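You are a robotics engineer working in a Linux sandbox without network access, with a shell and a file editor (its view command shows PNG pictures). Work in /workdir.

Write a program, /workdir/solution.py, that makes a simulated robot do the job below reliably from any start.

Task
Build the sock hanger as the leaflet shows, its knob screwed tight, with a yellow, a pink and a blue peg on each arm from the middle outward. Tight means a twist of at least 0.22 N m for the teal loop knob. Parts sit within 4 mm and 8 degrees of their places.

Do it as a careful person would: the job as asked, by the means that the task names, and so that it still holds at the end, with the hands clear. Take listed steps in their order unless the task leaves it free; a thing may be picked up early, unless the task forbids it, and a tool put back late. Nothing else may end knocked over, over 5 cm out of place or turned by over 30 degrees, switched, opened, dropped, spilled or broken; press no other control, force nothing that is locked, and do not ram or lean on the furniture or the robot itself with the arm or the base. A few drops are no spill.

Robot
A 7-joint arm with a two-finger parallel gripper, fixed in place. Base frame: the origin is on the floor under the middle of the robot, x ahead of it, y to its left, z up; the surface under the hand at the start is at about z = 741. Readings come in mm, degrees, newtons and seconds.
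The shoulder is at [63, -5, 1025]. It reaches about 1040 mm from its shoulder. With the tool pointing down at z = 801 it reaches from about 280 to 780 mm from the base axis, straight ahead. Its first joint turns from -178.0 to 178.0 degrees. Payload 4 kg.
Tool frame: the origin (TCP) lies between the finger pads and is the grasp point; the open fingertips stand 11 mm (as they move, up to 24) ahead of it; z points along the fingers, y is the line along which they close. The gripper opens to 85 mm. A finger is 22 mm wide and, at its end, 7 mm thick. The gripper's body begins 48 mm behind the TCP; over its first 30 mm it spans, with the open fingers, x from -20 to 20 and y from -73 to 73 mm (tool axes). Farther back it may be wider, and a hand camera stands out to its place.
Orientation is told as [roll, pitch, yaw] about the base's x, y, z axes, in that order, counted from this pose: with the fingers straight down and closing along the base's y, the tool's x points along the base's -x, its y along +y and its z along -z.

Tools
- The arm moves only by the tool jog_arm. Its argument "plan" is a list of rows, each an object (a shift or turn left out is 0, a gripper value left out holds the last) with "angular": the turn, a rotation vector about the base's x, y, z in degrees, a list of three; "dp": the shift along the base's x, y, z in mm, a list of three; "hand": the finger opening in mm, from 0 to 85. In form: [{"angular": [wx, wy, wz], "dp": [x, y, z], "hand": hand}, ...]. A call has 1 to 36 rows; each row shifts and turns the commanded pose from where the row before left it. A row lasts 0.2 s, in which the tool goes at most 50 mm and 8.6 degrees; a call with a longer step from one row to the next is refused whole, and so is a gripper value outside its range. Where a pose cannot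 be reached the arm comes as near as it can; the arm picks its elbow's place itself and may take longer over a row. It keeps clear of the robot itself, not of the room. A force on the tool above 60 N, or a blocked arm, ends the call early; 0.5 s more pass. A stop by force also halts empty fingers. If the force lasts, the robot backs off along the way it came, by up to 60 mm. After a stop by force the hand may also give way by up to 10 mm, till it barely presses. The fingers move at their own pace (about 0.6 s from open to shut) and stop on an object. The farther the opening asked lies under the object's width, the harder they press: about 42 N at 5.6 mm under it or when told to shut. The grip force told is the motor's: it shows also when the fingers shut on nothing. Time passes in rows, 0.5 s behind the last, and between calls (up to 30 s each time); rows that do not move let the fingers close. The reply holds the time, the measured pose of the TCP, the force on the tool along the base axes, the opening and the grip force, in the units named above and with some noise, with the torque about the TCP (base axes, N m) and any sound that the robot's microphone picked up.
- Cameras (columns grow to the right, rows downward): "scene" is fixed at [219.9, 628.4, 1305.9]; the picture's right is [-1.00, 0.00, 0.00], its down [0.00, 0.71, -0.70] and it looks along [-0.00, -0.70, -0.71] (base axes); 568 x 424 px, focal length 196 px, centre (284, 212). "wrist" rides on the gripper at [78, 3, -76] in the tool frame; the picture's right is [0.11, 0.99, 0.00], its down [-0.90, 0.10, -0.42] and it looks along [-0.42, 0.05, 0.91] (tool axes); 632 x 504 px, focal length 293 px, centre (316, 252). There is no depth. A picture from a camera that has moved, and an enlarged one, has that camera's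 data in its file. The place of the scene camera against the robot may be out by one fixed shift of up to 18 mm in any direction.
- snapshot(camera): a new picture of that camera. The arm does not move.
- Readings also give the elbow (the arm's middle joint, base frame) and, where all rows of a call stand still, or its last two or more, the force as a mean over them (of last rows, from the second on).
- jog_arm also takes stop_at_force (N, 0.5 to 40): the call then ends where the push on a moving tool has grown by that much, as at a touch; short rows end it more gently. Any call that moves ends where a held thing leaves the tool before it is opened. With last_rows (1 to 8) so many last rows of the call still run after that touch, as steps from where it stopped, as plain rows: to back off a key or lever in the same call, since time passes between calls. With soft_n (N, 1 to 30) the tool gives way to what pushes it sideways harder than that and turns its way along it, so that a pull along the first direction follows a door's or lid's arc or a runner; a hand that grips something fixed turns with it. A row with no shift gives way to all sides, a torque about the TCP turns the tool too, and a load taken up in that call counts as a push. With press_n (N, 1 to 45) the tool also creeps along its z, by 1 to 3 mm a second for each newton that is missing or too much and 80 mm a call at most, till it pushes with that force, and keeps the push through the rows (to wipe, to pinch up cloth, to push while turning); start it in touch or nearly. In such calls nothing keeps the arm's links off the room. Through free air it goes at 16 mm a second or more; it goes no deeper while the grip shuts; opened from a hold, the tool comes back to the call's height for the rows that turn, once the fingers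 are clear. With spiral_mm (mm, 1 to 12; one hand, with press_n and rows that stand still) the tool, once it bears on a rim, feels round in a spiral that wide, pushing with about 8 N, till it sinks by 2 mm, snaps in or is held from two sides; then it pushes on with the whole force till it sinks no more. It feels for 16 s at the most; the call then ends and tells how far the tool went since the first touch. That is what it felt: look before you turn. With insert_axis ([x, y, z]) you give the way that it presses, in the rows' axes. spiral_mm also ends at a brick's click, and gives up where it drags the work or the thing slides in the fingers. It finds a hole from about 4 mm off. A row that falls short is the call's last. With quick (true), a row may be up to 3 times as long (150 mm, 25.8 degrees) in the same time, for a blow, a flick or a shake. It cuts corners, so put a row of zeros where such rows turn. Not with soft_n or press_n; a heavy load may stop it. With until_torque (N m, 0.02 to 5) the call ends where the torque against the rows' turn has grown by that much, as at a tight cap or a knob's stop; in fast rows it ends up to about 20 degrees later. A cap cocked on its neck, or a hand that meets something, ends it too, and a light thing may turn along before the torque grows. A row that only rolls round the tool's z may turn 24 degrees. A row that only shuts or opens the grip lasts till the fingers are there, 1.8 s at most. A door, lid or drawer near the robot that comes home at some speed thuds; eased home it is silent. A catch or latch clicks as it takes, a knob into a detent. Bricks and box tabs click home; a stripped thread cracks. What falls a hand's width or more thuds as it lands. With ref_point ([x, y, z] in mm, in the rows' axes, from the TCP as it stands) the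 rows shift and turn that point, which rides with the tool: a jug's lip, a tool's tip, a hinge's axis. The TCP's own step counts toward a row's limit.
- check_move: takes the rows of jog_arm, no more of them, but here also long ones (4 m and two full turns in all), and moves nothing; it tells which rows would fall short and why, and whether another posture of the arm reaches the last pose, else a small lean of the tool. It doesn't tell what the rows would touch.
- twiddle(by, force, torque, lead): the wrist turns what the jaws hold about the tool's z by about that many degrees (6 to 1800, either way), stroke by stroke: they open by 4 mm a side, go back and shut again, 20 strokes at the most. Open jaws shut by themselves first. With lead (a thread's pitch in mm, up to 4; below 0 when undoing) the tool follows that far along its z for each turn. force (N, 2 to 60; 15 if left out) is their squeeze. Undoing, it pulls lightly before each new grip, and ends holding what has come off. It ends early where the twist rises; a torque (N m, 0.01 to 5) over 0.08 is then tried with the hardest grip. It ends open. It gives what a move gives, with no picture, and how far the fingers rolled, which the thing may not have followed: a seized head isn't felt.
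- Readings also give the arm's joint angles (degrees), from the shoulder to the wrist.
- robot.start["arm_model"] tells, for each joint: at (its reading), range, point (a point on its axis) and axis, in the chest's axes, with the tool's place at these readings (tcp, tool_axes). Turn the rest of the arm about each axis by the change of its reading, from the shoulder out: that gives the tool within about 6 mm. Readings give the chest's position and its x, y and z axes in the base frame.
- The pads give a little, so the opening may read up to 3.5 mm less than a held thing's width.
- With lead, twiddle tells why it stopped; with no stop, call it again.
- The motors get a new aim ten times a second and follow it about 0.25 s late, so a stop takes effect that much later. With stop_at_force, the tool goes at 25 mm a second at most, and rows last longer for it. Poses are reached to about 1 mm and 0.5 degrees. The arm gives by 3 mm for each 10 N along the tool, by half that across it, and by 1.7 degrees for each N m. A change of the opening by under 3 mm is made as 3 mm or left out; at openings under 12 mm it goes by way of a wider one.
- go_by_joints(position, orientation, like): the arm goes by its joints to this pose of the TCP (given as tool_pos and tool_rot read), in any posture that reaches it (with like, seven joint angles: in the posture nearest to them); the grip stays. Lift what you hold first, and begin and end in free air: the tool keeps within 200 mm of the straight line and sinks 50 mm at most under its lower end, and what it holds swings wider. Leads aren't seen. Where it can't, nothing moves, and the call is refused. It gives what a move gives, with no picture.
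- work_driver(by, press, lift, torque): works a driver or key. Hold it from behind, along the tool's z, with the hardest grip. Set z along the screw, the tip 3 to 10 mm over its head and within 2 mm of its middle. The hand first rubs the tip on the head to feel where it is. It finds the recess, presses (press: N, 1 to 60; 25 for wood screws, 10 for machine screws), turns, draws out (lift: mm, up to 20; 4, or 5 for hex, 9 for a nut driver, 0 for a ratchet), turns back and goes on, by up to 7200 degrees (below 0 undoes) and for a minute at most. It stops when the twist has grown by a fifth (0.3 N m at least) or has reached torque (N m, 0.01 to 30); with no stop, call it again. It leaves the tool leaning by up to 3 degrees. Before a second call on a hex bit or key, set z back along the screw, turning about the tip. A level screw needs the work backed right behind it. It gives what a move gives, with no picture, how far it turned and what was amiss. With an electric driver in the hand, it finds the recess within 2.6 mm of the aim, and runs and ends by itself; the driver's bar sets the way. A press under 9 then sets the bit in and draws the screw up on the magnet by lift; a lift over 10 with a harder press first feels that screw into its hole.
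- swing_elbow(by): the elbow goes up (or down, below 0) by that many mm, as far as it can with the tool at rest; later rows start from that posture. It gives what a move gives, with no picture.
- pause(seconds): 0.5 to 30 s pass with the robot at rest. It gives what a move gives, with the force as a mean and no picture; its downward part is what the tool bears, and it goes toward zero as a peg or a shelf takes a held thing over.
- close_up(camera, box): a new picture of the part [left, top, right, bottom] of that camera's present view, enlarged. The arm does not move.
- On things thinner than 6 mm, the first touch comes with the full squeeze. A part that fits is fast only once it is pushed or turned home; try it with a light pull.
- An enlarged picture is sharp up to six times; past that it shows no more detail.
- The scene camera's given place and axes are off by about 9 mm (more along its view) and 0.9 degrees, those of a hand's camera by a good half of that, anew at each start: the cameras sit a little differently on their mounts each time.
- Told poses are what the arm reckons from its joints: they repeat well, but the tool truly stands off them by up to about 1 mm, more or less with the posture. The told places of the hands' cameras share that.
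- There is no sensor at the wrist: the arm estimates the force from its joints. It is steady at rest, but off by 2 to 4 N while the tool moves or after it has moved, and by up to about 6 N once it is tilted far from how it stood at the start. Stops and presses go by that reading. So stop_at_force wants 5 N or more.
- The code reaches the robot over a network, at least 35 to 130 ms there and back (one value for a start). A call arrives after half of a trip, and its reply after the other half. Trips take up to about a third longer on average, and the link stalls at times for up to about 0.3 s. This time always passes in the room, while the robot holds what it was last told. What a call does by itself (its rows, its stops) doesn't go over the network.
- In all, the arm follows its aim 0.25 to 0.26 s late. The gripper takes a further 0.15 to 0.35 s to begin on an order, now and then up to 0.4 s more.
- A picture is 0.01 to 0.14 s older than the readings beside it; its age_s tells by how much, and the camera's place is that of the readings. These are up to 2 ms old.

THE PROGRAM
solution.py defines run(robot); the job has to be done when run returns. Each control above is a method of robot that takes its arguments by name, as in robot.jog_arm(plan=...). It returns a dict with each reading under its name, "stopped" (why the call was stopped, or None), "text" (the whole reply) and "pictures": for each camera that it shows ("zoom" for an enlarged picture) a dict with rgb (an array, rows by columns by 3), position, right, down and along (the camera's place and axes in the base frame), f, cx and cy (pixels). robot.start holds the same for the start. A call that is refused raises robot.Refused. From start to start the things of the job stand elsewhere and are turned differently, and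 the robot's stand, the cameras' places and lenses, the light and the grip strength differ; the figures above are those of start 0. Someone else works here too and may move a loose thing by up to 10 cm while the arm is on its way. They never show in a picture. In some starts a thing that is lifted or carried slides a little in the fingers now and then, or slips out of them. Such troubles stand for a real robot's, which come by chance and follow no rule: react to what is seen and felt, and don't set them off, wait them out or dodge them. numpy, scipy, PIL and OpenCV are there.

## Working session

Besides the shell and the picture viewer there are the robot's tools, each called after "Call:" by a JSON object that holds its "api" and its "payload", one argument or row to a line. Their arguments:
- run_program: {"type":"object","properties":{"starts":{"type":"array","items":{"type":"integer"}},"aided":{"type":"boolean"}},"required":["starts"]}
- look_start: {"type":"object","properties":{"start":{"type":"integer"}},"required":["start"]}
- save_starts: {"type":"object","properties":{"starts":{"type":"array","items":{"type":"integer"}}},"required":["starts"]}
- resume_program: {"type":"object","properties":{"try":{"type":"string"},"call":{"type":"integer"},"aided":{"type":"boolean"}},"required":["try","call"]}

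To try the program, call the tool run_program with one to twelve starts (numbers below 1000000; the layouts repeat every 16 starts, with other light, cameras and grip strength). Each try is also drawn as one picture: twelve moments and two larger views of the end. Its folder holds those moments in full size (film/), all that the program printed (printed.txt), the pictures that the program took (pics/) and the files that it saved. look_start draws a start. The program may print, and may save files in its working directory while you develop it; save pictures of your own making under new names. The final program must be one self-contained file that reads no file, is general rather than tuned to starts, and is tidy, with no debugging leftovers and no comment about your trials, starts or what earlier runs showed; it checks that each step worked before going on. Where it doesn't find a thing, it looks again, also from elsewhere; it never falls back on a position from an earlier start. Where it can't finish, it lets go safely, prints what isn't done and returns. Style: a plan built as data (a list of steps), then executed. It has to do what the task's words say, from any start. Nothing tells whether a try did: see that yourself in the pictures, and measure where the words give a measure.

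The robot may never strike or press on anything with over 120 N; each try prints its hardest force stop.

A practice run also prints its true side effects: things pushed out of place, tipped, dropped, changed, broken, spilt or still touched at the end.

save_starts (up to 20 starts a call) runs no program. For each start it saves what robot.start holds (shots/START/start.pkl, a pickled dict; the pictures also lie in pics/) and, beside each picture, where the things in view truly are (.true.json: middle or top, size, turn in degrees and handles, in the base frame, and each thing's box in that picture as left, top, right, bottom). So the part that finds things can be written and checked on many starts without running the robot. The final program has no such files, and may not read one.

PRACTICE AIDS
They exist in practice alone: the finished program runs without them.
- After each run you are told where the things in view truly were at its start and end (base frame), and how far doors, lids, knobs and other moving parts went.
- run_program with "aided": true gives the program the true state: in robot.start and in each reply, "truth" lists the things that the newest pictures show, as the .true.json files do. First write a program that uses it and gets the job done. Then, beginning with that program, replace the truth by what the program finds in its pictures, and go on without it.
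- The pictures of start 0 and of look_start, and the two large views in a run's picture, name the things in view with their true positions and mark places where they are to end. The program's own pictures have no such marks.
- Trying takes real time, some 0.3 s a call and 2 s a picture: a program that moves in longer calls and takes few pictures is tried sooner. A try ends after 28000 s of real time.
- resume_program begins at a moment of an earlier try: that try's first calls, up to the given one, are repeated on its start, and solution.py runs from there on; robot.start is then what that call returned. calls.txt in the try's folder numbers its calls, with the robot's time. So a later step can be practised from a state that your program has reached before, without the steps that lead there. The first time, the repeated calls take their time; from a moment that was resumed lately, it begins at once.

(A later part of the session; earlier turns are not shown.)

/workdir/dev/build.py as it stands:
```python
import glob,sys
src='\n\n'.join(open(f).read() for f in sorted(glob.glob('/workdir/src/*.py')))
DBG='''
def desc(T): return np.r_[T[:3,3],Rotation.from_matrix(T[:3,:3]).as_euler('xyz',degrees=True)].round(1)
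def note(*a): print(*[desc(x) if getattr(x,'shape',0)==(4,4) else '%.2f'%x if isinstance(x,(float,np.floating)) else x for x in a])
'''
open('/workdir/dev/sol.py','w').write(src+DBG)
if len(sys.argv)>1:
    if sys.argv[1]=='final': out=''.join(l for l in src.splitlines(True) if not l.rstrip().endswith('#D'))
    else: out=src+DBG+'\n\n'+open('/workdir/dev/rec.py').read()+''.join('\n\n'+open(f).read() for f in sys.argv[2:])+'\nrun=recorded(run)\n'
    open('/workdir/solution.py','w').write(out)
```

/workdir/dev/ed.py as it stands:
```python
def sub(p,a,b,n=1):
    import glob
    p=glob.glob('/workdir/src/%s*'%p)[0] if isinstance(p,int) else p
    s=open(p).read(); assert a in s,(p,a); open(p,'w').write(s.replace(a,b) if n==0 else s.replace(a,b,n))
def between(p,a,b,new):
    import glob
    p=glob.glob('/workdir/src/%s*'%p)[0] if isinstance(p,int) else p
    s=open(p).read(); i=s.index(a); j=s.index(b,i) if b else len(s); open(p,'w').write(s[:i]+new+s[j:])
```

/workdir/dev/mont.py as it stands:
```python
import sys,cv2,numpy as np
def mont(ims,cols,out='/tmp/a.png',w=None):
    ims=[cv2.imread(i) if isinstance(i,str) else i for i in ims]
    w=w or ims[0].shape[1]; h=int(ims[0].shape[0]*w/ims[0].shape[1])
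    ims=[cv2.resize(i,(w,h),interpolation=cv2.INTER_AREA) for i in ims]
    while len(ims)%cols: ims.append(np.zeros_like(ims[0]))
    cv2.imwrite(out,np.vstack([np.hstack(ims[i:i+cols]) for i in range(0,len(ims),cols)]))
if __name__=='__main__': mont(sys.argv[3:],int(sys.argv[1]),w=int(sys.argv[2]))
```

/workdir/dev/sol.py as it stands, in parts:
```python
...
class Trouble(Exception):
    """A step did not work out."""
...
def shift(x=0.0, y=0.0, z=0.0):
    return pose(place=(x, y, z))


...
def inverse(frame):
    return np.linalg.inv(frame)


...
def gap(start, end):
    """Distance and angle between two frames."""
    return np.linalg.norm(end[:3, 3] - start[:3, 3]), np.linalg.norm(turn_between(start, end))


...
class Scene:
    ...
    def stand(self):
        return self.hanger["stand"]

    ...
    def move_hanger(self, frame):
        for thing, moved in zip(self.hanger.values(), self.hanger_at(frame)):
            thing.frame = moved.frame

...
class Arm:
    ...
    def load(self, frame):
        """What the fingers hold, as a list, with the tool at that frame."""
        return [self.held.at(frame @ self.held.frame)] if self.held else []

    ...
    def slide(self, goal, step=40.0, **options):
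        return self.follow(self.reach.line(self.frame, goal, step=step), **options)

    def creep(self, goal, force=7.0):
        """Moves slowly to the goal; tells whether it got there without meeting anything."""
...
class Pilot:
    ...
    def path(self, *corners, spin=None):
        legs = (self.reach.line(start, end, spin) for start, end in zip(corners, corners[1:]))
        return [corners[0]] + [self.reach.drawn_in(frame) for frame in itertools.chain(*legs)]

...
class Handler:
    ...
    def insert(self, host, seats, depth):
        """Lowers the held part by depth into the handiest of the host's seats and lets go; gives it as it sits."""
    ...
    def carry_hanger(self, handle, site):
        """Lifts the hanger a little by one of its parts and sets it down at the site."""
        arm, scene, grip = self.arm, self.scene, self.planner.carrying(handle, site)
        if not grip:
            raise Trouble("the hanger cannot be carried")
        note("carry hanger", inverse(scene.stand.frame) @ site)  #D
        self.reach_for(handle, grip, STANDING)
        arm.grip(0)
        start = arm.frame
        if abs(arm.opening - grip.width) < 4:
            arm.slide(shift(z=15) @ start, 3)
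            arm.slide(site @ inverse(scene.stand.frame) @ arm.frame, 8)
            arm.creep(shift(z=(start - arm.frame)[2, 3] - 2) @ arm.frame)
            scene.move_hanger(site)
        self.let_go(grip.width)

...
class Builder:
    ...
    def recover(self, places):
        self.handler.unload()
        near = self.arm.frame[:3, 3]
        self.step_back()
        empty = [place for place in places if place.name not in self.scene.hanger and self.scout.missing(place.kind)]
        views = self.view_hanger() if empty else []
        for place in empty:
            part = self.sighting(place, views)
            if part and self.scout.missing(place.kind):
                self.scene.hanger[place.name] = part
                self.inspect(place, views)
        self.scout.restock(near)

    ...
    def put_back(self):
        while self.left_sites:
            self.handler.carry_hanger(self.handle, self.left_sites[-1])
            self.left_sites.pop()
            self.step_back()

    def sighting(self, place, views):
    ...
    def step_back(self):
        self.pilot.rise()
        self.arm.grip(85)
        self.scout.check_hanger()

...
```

```bash
cd /workdir && cat dev/calls.py; python3 - <<'E'
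import pickle
for d in ('023_start29','021_start29'):
    L=pickle.load(open(f'runs/{d}/log.pkl','rb')) if 0 else None
import sys
sys.path.insert(0,'dev')
from dv import *
for d in ('023_start29','021_start29'):
    try:
        L=pickle.load(open(f'runs/{d}/log.pkl','rb'))
    except Exception as e:
        print(e); continue
    for i,e in enumerate(L):
        r=e[2]
        if r.get('stopped'): print(d,i,e[0],str(r['stopped'])[:150],r.get('ft_force'))
E
```

```text
import sys,pickle,numpy as np
np.set_printoptions(linewidth=220,suppress=True,precision=1)
L=pickle.load(open('/workdir/runs/%s/log.pkl'%sys.argv[1],'rb'))
names=sys.argv[4:]
for i in range(int(sys.argv[2]),min(len(L),int(sys.argv[3])+1)):
    n,kw,r=L[i]
    if 'tool_pos' in r and n!='close_up':
        dp=sum((np.array(x.get('dp',(0,0,0)),float) for x in kw.get('plan',[])),np.zeros(3))
        print(i,n[:4],len(kw.get('plan',[])),dp,{k:v for k,v in kw.items() if k in('stop_at_force',)} or '','->',r['tool_pos'],r['tool_rot'],'F',r.get('mean force',r['ft_force']),'T',r['wrist_torque'],'o',r['opening'],'j',np.round(r['joint angles']).astype(int),r['stopped'] or '',r.get('sound') or '')
    else:
        print(i,n,r.get('refused',''),[(t['name'][:12],t['centre'],t.get('yaw'),t.get('tilt')) for t in r.get('truth') or () if any(x in t['name'] for x in names)])
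023_start29 459 jog_arm stopped in row 8: the force on the tool passed its limit at 60 N (the readings are from after the stop); the commanded pose is now the measured one [-0.7, 0.6, 0.1]
023_start29 461 jog_arm stopped in row 5: the force on the tool changed by as much as was asked; the commanded pose now lies on the row's line, as far along as the tool got [-1.1, 0.1, -0.6]
021_start29 122 jog_arm stopped in row 7: the force on the tool changed by as much as was asked; the commanded pose now lies on the row's line, as far along as the tool got [-0.7, 1.1, 0.5]
021_start29 285 twiddle the twist at the wrist rose to the torque asked for [0.2, -0.8, 1.5]
021_start29 364 jog_arm stopped in row 7: the held thing left the tool; the commanded pose is now the measured one [-0.2, -1.3, -0.6]
```

```bash
cd /workdir && python3 dev/calls.py 023_start29 447 471 stand rack leaflet | cut -c1-330; python3 dev/calls.py 023_start29 2 20 stand rack | cut -c1-330; awk -F'[][]' '$2>=447 && $2<472' runs/023_start29/out.txt
```

```text
447 close_up  [('sock hanger ', [619.0, 324.0, 844.0], 171.0, 0)]
448 jog_ 5 [ 0.  -0.  41.3]  -> [714.2, 394.3, 1029.5] [0.0, 24.4, -142.6] F [-0.5, 0.6, -0.02] T [-0.17, -0.09, -0.12] o 33.6 j [28 50 -7 36  3 69  6]  
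449 jog_ 3 [0. 0. 0.]  -> [714.2, 394.3, 1029.5] [0.0, 24.4, -142.6] F [-0.48, 1.13, -0.26] T [-0.16, -0.09, -0.11] o 52.5 j [28 50 -7 36  3 69  6]  
450 jog_ 8 [-105.5  -79.1   -3.1]  -> [608.4, 316.0, 1026.8] [0.1, 11.7, -140.2] F [-0.1, -0.03, 0.29] T [0.11, 0.1, -0.04] o 52.5 j [25 38 -8 57  3 74  8]  
451 close_up  [('sock hanger ', [619.0, 324.0, 844.0], 171.0, 0)]
452 jog_ 4 [  0.3  -0.8 -19.5]  -> [608.8, 314.9, 1007.5] [-0.3, 12.1, -140.3] F [-0.25, 0.77, -0.75] T [0.1, -0.17, -0.04] o 52.5 j [24 38 -8 60  3 70  8]  
453 close_up  [('sock hanger ', [619.0, 324.0, 844.0], 171.0, 0)]
454 jog_ 3 [  3.3   3.1 -22.7]  -> [611.9, 317.6, 984.5] [0.4, 12.1, -140.1] F [0.11, 0.18, -1.46] T [0.14, -0.04, 0.05] o 52.5 j [25 40 -8 62  4 66  8]  
455 jog_ 5 [  2.5   2.3 -13.4] {'stop_at_force': 7.0} -> [613.9, 320.1, 971.5] [0.1, 11.8, -140.2] F [-0.26, 2.05, 0.43] T [-0.22, -0.11, -0.12] o 52.5 j [25 41 -8 63  4 65  8]  
456 jog_ 5 [  2.7   1.6 -14.1] {'stop_at_force': 7.0} -> [617.4, 321.7, 957.0] [-0.3, 12.2, -139.8] F [-0.38, 0.79, 1.32] T [-0.03, -0.15, -0.04] o 52.5 j [25 42 -8 64  3 63  9]  
457 jog_ 3 [-0.2  0.6 -3.5] {'stop_at_force': 7.0} -> [617.2, 322.3, 953.4] [0.1, 11.8, -140.2] F [-0.07, 0.37, 0.26] T [0.01, -0.16, -0.04] o 52.5 j [25 42 -8 64  4 63  8]  
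458 jog_ 3 [0. 0. 0.]  -> [617.2, 322.2, 953.5] [0.1, 11.8, -140.2] F [-0.65, -0.11, -0.19] T [0.09, -0.26, 0.02] o 31.5 j [25 42 -8 64  4 63  8]  
459 jog_ 8 [ 0.  0. 15.]  -> [619.3, 324.2, 974.6] [0.1, 12.5, -140.2] F [-1.27, 0.13, -9.71] T [0.08, -0.17, -0.04] o 32.5 j [25 41 -8 62  4 65  8] stopped in row 8: the force on the tool passed its limit at 60 N (the readings are from after the stop); the commanded pose is now the measured one 
460 jog_ 9 [ 0.1 -0.3  0. ]  -> [619.0, 323.4, 971.0] [0.1, 12.2, -100.1] F [0.14, -0.02, -0.02] T [0.15, 0.04, -0.03] o 32.5 j [ 17  46 -20  54   5  73  49]  
461 jog_ 6 [  0.    0.  -19.5] {'stop_at_force': 7.0} -> [618.6, 324.2, 958.5] [0.1, 12.2, -100.1] F [-1.1, 0.1, -0.6] T [0.08, -0.07, 0.03] o 32.5 j [ 17  46 -20  56   5  71  48] stopped in row 5: the force on the tool changed by as much as was asked; the commanded pose now lies on the row's line, as far along as the tool got 
462 jog_ 4 [ 0.4 -0.8 -7. ] {'stop_at_force': 7.0} -> [618.6, 323.8, 952.4] [0.0, 12.3, -100.2] F [-2.66, 1.08, 2.25] T [-0.01, 0.06, -0.03] o 32.9 j [ 17  47 -20  56   5  70  49]  
463 jog_ 3 [0. 0. 0.]  -> [619.5, 323.6, 952.0] [0.0, 12.2, -100.2] F [-2.16, 0.67, 1.13] T [0.11, -0.33, -0.15] o 42.0 j [ 17  47 -20  56   5  71  49]  
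464 jog_ 6 [ -2.1 -11.4  53.8]  -> [617.3, 311.7, 1005.8] [0.0, 12.3, -100.2] F [-0.17, -0.23, -0.57] T [0.31, 0.06, -0.04] o 42.0 j [ 16  44 -20  51   5  78  49]  
465 jog_ 4 [ 0.  -0.  22.2]  -> [616.5, 311.7, 1028.0] [0.0, 12.3, -100.1] F [0.85, -0.34, 0.98] T [0.21, 0.1, 0.05] o 42.0 j [ 16  44 -20  48   5  82  49]  
466 jog_ 3 [0. 0. 0.]  -> [616.5, 311.6, 1027.9] [0.0, 12.3, -100.1] F [1.05, -0.42, 0.75] T [0.21, 0.1, 0.04] o 85.0 j [ 16  44 -20  48   5  82  49]  
467 close_up  [('sock hanger ', [618.0, 323.0, 844.0], 171.0, 0)]
468 jog_ 9 [ -13.2 -127.8  145.7]  -> [603.6, 183.9, 1173.2] [3.4, 24.9, -89.3] F [-0.55, 0.66, 0.69] T [-0.01, -0.07, 0.06] o 85.0 j [ -6  34 -29  44  -7  94  71]  
469 close_up  [('sock hanger ', [618.0, 323.0, 844.0], 171.0, 0)]
470 jog_ 21 [-173.5  152.5  -31.7]  -> [430.7, 336.9, 1141.0] [2.4, 35.8, -179.0] F [-0.74, -1.04, 0.03] T [0.21, -0.23, 0.11] o 85.0 j [ 48  12 -16  86  39  71 -73]  
471 close_up  [('sock hanger ', [618.0, 323.0, 844.0], 171.0, 0)]
2 snapshot  [('sock hanger ', [619.0, 324.0, 844.0], -149.0, 0)]
3 jog_ 4 [ 0.   0.  34.7]  -> [620.5, 396.1, 1030.4] [-0.4, -12.2, -12.7] F [-0.55, 1.03, 0.75] T [-0.34, -0.06, -0.07] o 21.3 j [ 35  54 -22  26  28  94 124]  
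4 jog_ 3 [0. 0. 0.]  -> [620.4, 396.2, 1030.0] [-0.4, -12.3, -12.2] F [0.16, 1.56, -0.75] T [-0.21, -0.13, -0.07] o 52.1 j [ 35  54 -22  27  28  94 124]  
5 jog_ 18 [ -3.  -86.   -3.6]  -> [617.8, 310.7, 1025.9] [-0.1, 12.3, -99.5] F [0.38, 0.21, 1.71] T [0.07, 0.03, -0.1] o 52.5 j [ 17  44 -18  48   3  82  51]  
6 close_up  [('sock hanger ', [619.0, 324.0, 844.0], -149.0, 0)]
7 jog_ 4 [ -0.4  -0.5 -18.6]  -> [617.4, 310.2, 1007.2] [-0.1, 11.8, -99.5] F [-0.81, 0.44, -1.07] T [0.13, -0.3, -0.08] o 52.1 j [ 17  44 -18  50   3  79  51]  
8 close_up  [('sock hanger ', [619.0, 324.0, 844.0], -149.0, 0)]
9 jog_ 3 [ -0.    4.7 -22.4]  -> [617.3, 314.7, 984.8] [0.5, 11.9, -99.9] F [0.66, 0.88, -0.35] T [-0.13, -0.01, -0.09] o 52.1 j [ 18  45 -17  54   3  75  50]  
10 jog_ 5 [  0.6   3.1 -13.7] {'stop_at_force': 7.0} -> [618.0, 317.8, 971.0] [0.0, 12.4, -100.5] F [-0.87, -0.3, 1.48] T [0.06, -0.19, -0.02] o 52.1 j [ 17  45 -18  56   3  73  50]  
11 jog_ 5 [  0.4   2.8 -13.6] {'stop_at_force': 7.0} -> [617.8, 320.9, 957.6] [0.0, 11.9, -100.5] F [-0.59, -0.86, 2.11] T [0.13, -0.16, -0.04] o 52.1 j [ 18  46 -17  56   3  71  50]  
12 jog_ 3 [ 0.8  0.5 -4.1] {'stop_at_force': 7.0} -> [619.4, 320.8, 953.5] [0.0, 11.9, -100.5] F [-1.42, 0.44, 1.38] T [-0.08, -0.36, 0.03] o 52.1 j [ 18  46 -17  56   3  71  50]  
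13 jog_ 3 [0. 0. 0.]  -> [618.9, 321.1, 953.2] [0.0, 11.9, -100.1] F [-0.43, 0.62, 0.57] T [0.06, -0.14, -0.05] o 31.5 j [ 18  46 -17  56   3  71  50]  
14 jog_ 8 [ 0.  0. 15.]  -> [619.4, 321.7, 968.4] [-0.2, 11.7, -100.1] F [-0.27, 0.18, -15.16] T [0.12, 0.04, 0.01] o 31.5 j [ 18  46 -17  54   3  74  50]  
15 jog_ 8 [-1.4  0.7  0. ]  -> [618.7, 321.9, 969.0] [-0.3, 11.6, -140.1] F [0.1, 0.4, -14.3] T [0.07, -0.18, -0.08] o 31.5 j [26 41 -6 61  2 66 10]  
16 jog_ 6 [  0.    0.  -17.8] {'stop_at_force': 7.0} -> [618.1, 321.8, 953.7] [-0.3, 11.6, -140.1] F [-2.51, -0.53, -9.91] T [0.07, -0.15, 0.0] o 31.5 j [26 42 -6 63  2 64 10]  
17 jog_ 3 [0. 0. 0.]  -> [618.3, 321.9, 950.2] [-0.2, 11.6, -140.1] F [-0.4, 0.06, -0.6] T [0.15, -0.04, -0.08] o 42.3 j [26 42 -6 64  2 63 10]  
18 jog_ 6 [-8.4 -7.2 53.9]  -> [609.5, 314.9, 1004.7] [-0.2, 12.2, -140.1] F [0.1, 1.24, -0.34] T [-0.12, -0.03, -0.05] o 42.3 j [26 38 -6 61  1 69 10]  
19 jog_ 4 [ 0.   0.  23.4]  -> [609.8, 314.7, 1028.2] [-0.2, 12.2, -140.1] F [0.15, -0.09, -0.03] T [0.11, 0.05, 0.01] o 42.3 j [26 38 -6 57  1 73 10]  
20 jog_ 3 [0. 0. 0.]  -> [609.7, 314.7, 1028.2] [-0.2, 12.2, -140.1] F [0.24, -0.24, -0.54] T [0.11, 0.06, 0.0] o 85.0 j [26 38 -6 57  1 73 10]  
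[447]   sighting blue peg on arm 1 [   0.2   -0.2    0.4   -0.     0.3 -180. ] 1.00
[447] STEP leave the hanger where it stood
[447] carry hanger [ 0.  -0.2  0.  -0.  -0.  40. ]
[451]   hanger [-0.   0.2 -0.  -0.  -0.   0.1] 0.92
[453]   seen [-0.4  0.1  0.   0.  -0.   0.3] 0.84
[461]   creep stop (np.float64(7.05691150575094), np.float64(0.0)) [ 0.14 -0.02 -0.02] [-1.1  0.1 -0.6] [-1.1, 0.1, -0.6]
[467]   hanger [-0.9  1.8  0.  -0.   0.  -0.3] 0.17
[471]   hanger sought [ -0.6   1.8  -0.   -0.    0.  -40.5] 0.85
[471] STEP check the whole hanger
```

```bash
cd /workdir && python3 - <<'E'
import pickle
L=pickle.load(open('runs/023_start29/log.pkl','rb'))
for i in (13,14,458,459,460,461,462): print(i,L[i][2].get('text') or L[i][2]); print()
E
cat runs/023_start29/printed.txt | tail -5; sed -n '930,942p' runs/023_start29/calls.txt | cut -c1-200
```

```text
13 time: 1025.7
tool_pos: [618.9, 321.1, 953.2]
tool_rot: [0.0, 11.9, -100.1]
ft_force: [0.4, 1.2, 0.2]
mean force: [-0.43, 0.62, 0.57]
wrist_torque: [0.06, -0.14, -0.05]
opening: 31.5
grasp_force: 30.7
joint angles: [17.8, 46.4, -17.3, 56.5, 3.4, 70.8, 49.9]
elbow: [351.2, 87.0, 1316.0]
joints allow a turn about the tool's z of: [250.0, -140.0]
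chest position: [0.1, 0.1, 1024.7]
chest axes: [[1.0, 0.0, 0.0], [0.0, 1.0, 0.0], [0.0, 0.0, 1.0]]

14 time: 1028.6
tool_pos: [619.4, 321.7, 968.4]
tool_rot: [-0.2, 11.7, -100.1]
ft_force: [0.9, 0.0, -15.7]
mean force: [-0.27, 0.18, -15.16]
wrist_torque: [0.12, 0.04, 0.01]
opening: 31.5
grasp_force: 30.2
joint angles: [18.1, 46.2, -17.3, 53.9, 3.4, 73.8, 49.7]
elbow: [348.9, 88.9, 1317.1]
joints allow a turn about the tool's z of: [250.0, -140.0]
chest position: [0.4, 0.3, 1024.7]
chest axes: [[1.0, 0.0, -0.0003], [0.0, 1.0, -0.0002], [0.0003, 0.0002, 1.0]]

458 time: 1730.3
tool_pos: [617.2, 322.2, 953.5]
tool_rot: [0.1, 11.8, -140.2]
ft_force: [-0.9, -0.3, -0.4]
mean force: [-0.65, -0.11, -0.19]
wrist_torque: [0.09, -0.26, 0.02]
opening: 31.5
grasp_force: 30.3
joint angles: [25.1, 41.8, -7.8, 63.9, 3.7, 62.9, 8.0]
elbow: [316.0, 114.0, 1339.0]
joints allow a turn about the tool's z of: [210.0, -190.0]
chest position: [0.1, 0.1, 1024.7]
chest axes: [[1.0, 0.0, 0.0], [0.0, 1.0, 0.0], [0.0, 0.0, 1.0]]

459 time: 1732.5
tool_pos: [619.3, 324.2, 974.6]
tool_rot: [0.1, 12.5, -140.2]
ft_force: [-0.7, 0.6, 0.1]
mean force: [-1.27, 0.13, -9.71]
wrist_torque: [0.08, -0.17, -0.04]
opening: 32.5
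grasp_force: 0.0
joint angles: [25.2, 40.9, -7.9, 61.7, 3.6, 65.2, 8.0]
elbow: [311.0, 111.9, 1342.9]
joints allow a turn about the tool's z of: [210.0, -190.0]
chest position: [0.1, 0.1, 1024.7]
chest axes: [[1.0, 0.0, 0.0], [0.0, 1.0, 0.0], [0.0, 0.0, 1.0]]
stops so far: 1, the hardest at 60 N
stopped in row 8: the force on the tool passed its limit at 60 N (the readings are from after the stop); the commanded pose is now the measured one

460 time: 1734.9
tool_pos: [619.0, 323.4, 971.0]
tool_rot: [0.1, 12.2, -100.1]
ft_force: [0.3, -0.1, -0.1]
mean force: [0.14, -0.02, -0.02]
wrist_torque: [0.15, 0.04, -0.03]
opening: 32.5
grasp_force: 0.0
joint angles: [16.9, 46.1, -20.1, 54.4, 5.3, 73.2, 48.6]
elbow: [350.0, 82.1, 1318.1]
joints allow a turn about the tool's z of: [250.0, -140.0]
chest position: [0.1, 0.1, 1024.7]
chest axes: [[1.0, 0.0, 0.0], [0.0, 1.0, 0.0], [0.0, 0.0, 1.0]]
stops so far: 1, the hardest at 60 N

461 time: 1736.4
tool_pos: [618.6, 324.2, 958.5]
tool_rot: [0.1, 12.2, -100.1]
ft_force: [-1.1, 0.1, -0.6]
wrist_torque: [0.08, -0.07, 0.03]
opening: 32.5
grasp_force: 0.6
joint angles: [16.9, 46.5, -20.0, 56.0, 5.4, 71.3, 48.5]
elbow: [353.0, 83.0, 1315.8]
joints allow a turn about the tool's z of: [250.0, -140.0]
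chest position: [0.1, 0.1, 1024.7]
chest axes: [[1.0, 0.0, 0.0], [0.0, 1.0, 0.0], [0.0, 0.0, 1.0]]
stops so far: 1, the hardest at 60 N
stopped in row 5: the force on the tool changed by as much as was asked; the commanded pose now lies on the row's line, as far along as the tool got

462 time: 1737.8
tool_pos: [618.6, 323.8, 952.4]
tool_rot: [0.0, 12.3, -100.2]
ft_force: [-2.9, 1.3, 2.2]
mean force: [-2.66, 1.08, 2.25]
wrist_torque: [-0.01, 0.06, -0.03]
opening: 32.9
grasp_force: 1.2
joint angles: [16.7, 46.8, -20.1, 56.5, 5.4, 70.5, 48.7]
elbow: [354.0, 82.1, 1314.0]
joints allow a turn about the tool's z of: [250.0, -140.0]
chest position: [0.0, 0.1, 1024.7]
chest axes: [[1.0, 0.0, 0.0001], [0.0, 1.0, 0.0], [-0.0001, 0.0, 1.0]]
stops so far: 1, the hardest at 60 N

solution.py:2006: UserWarning: Gimbal lock detected. Setting third angle to zero since it is not possible to uniquely determine all angles.
  note("set down", move.goal.frame)  #D
solution.py:1863: UserWarning: Gimbal lock detected. Setting third angle to zero since it is not possible to uniquely determine all angles.
  note("take", part.kind, part.frame, "grip", grip.frame, grip.width, grip.cost, self.planner.play(part, grip))  #D
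930 1725.8 s jog_arm
931 1727.4 s jog_arm
932 1728.5 s jog_arm
933 1730.3 s jog_arm
934 1732.5 s jog_arm
935 1734.9 s jog_arm
936 1736.4 s jog_arm
937 1737.8 s jog_arm
938 1739.3 s jog_arm
939 1741.1 s jog_arm
940 1742.5 s jog_arm
941 1744.2 s jog_arm
942 1744.3 s close_up
```

```bash
cd /workdir && python3 - <<'E'
import sys
sys.path.insert(0,'dev')
from ed import *
sub(70,'''            arm.slide(shift(z=15) @ start, 3)
            arm.slide(site @ inverse(scene.stand.frame) @ arm.frame, 8)
            arm.creep(shift(z=(start - arm.frame)[2, 3] - 2) @ arm.frame)
            scene.move_hanger(site)
''','''            lifted = shift(z=15) @ start
            if not arm.slide(lifted, 3) and not arm.slide(site @ inverse(scene.stand.frame) @ lifted, 8):
                scene.move_hanger(site)
            arm.creep(shift(z=(start - arm.frame)[2, 3] - 2) @ arm.frame)
''')
sub(80,'''            self.left_sites.pop()
            self.step_back()
''','''            self.step_back()
            if max(gap(self.scene.stand.frame, self.left_sites[-1])) > 10:
                raise Trouble("the hanger is not back at its site")
            self.left_sites.pop()
''')
E
python3 dev/build.py dev && rm -rf /tmp/src_024 && cp -r src /tmp/src_024
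```

```text
(no output)
```

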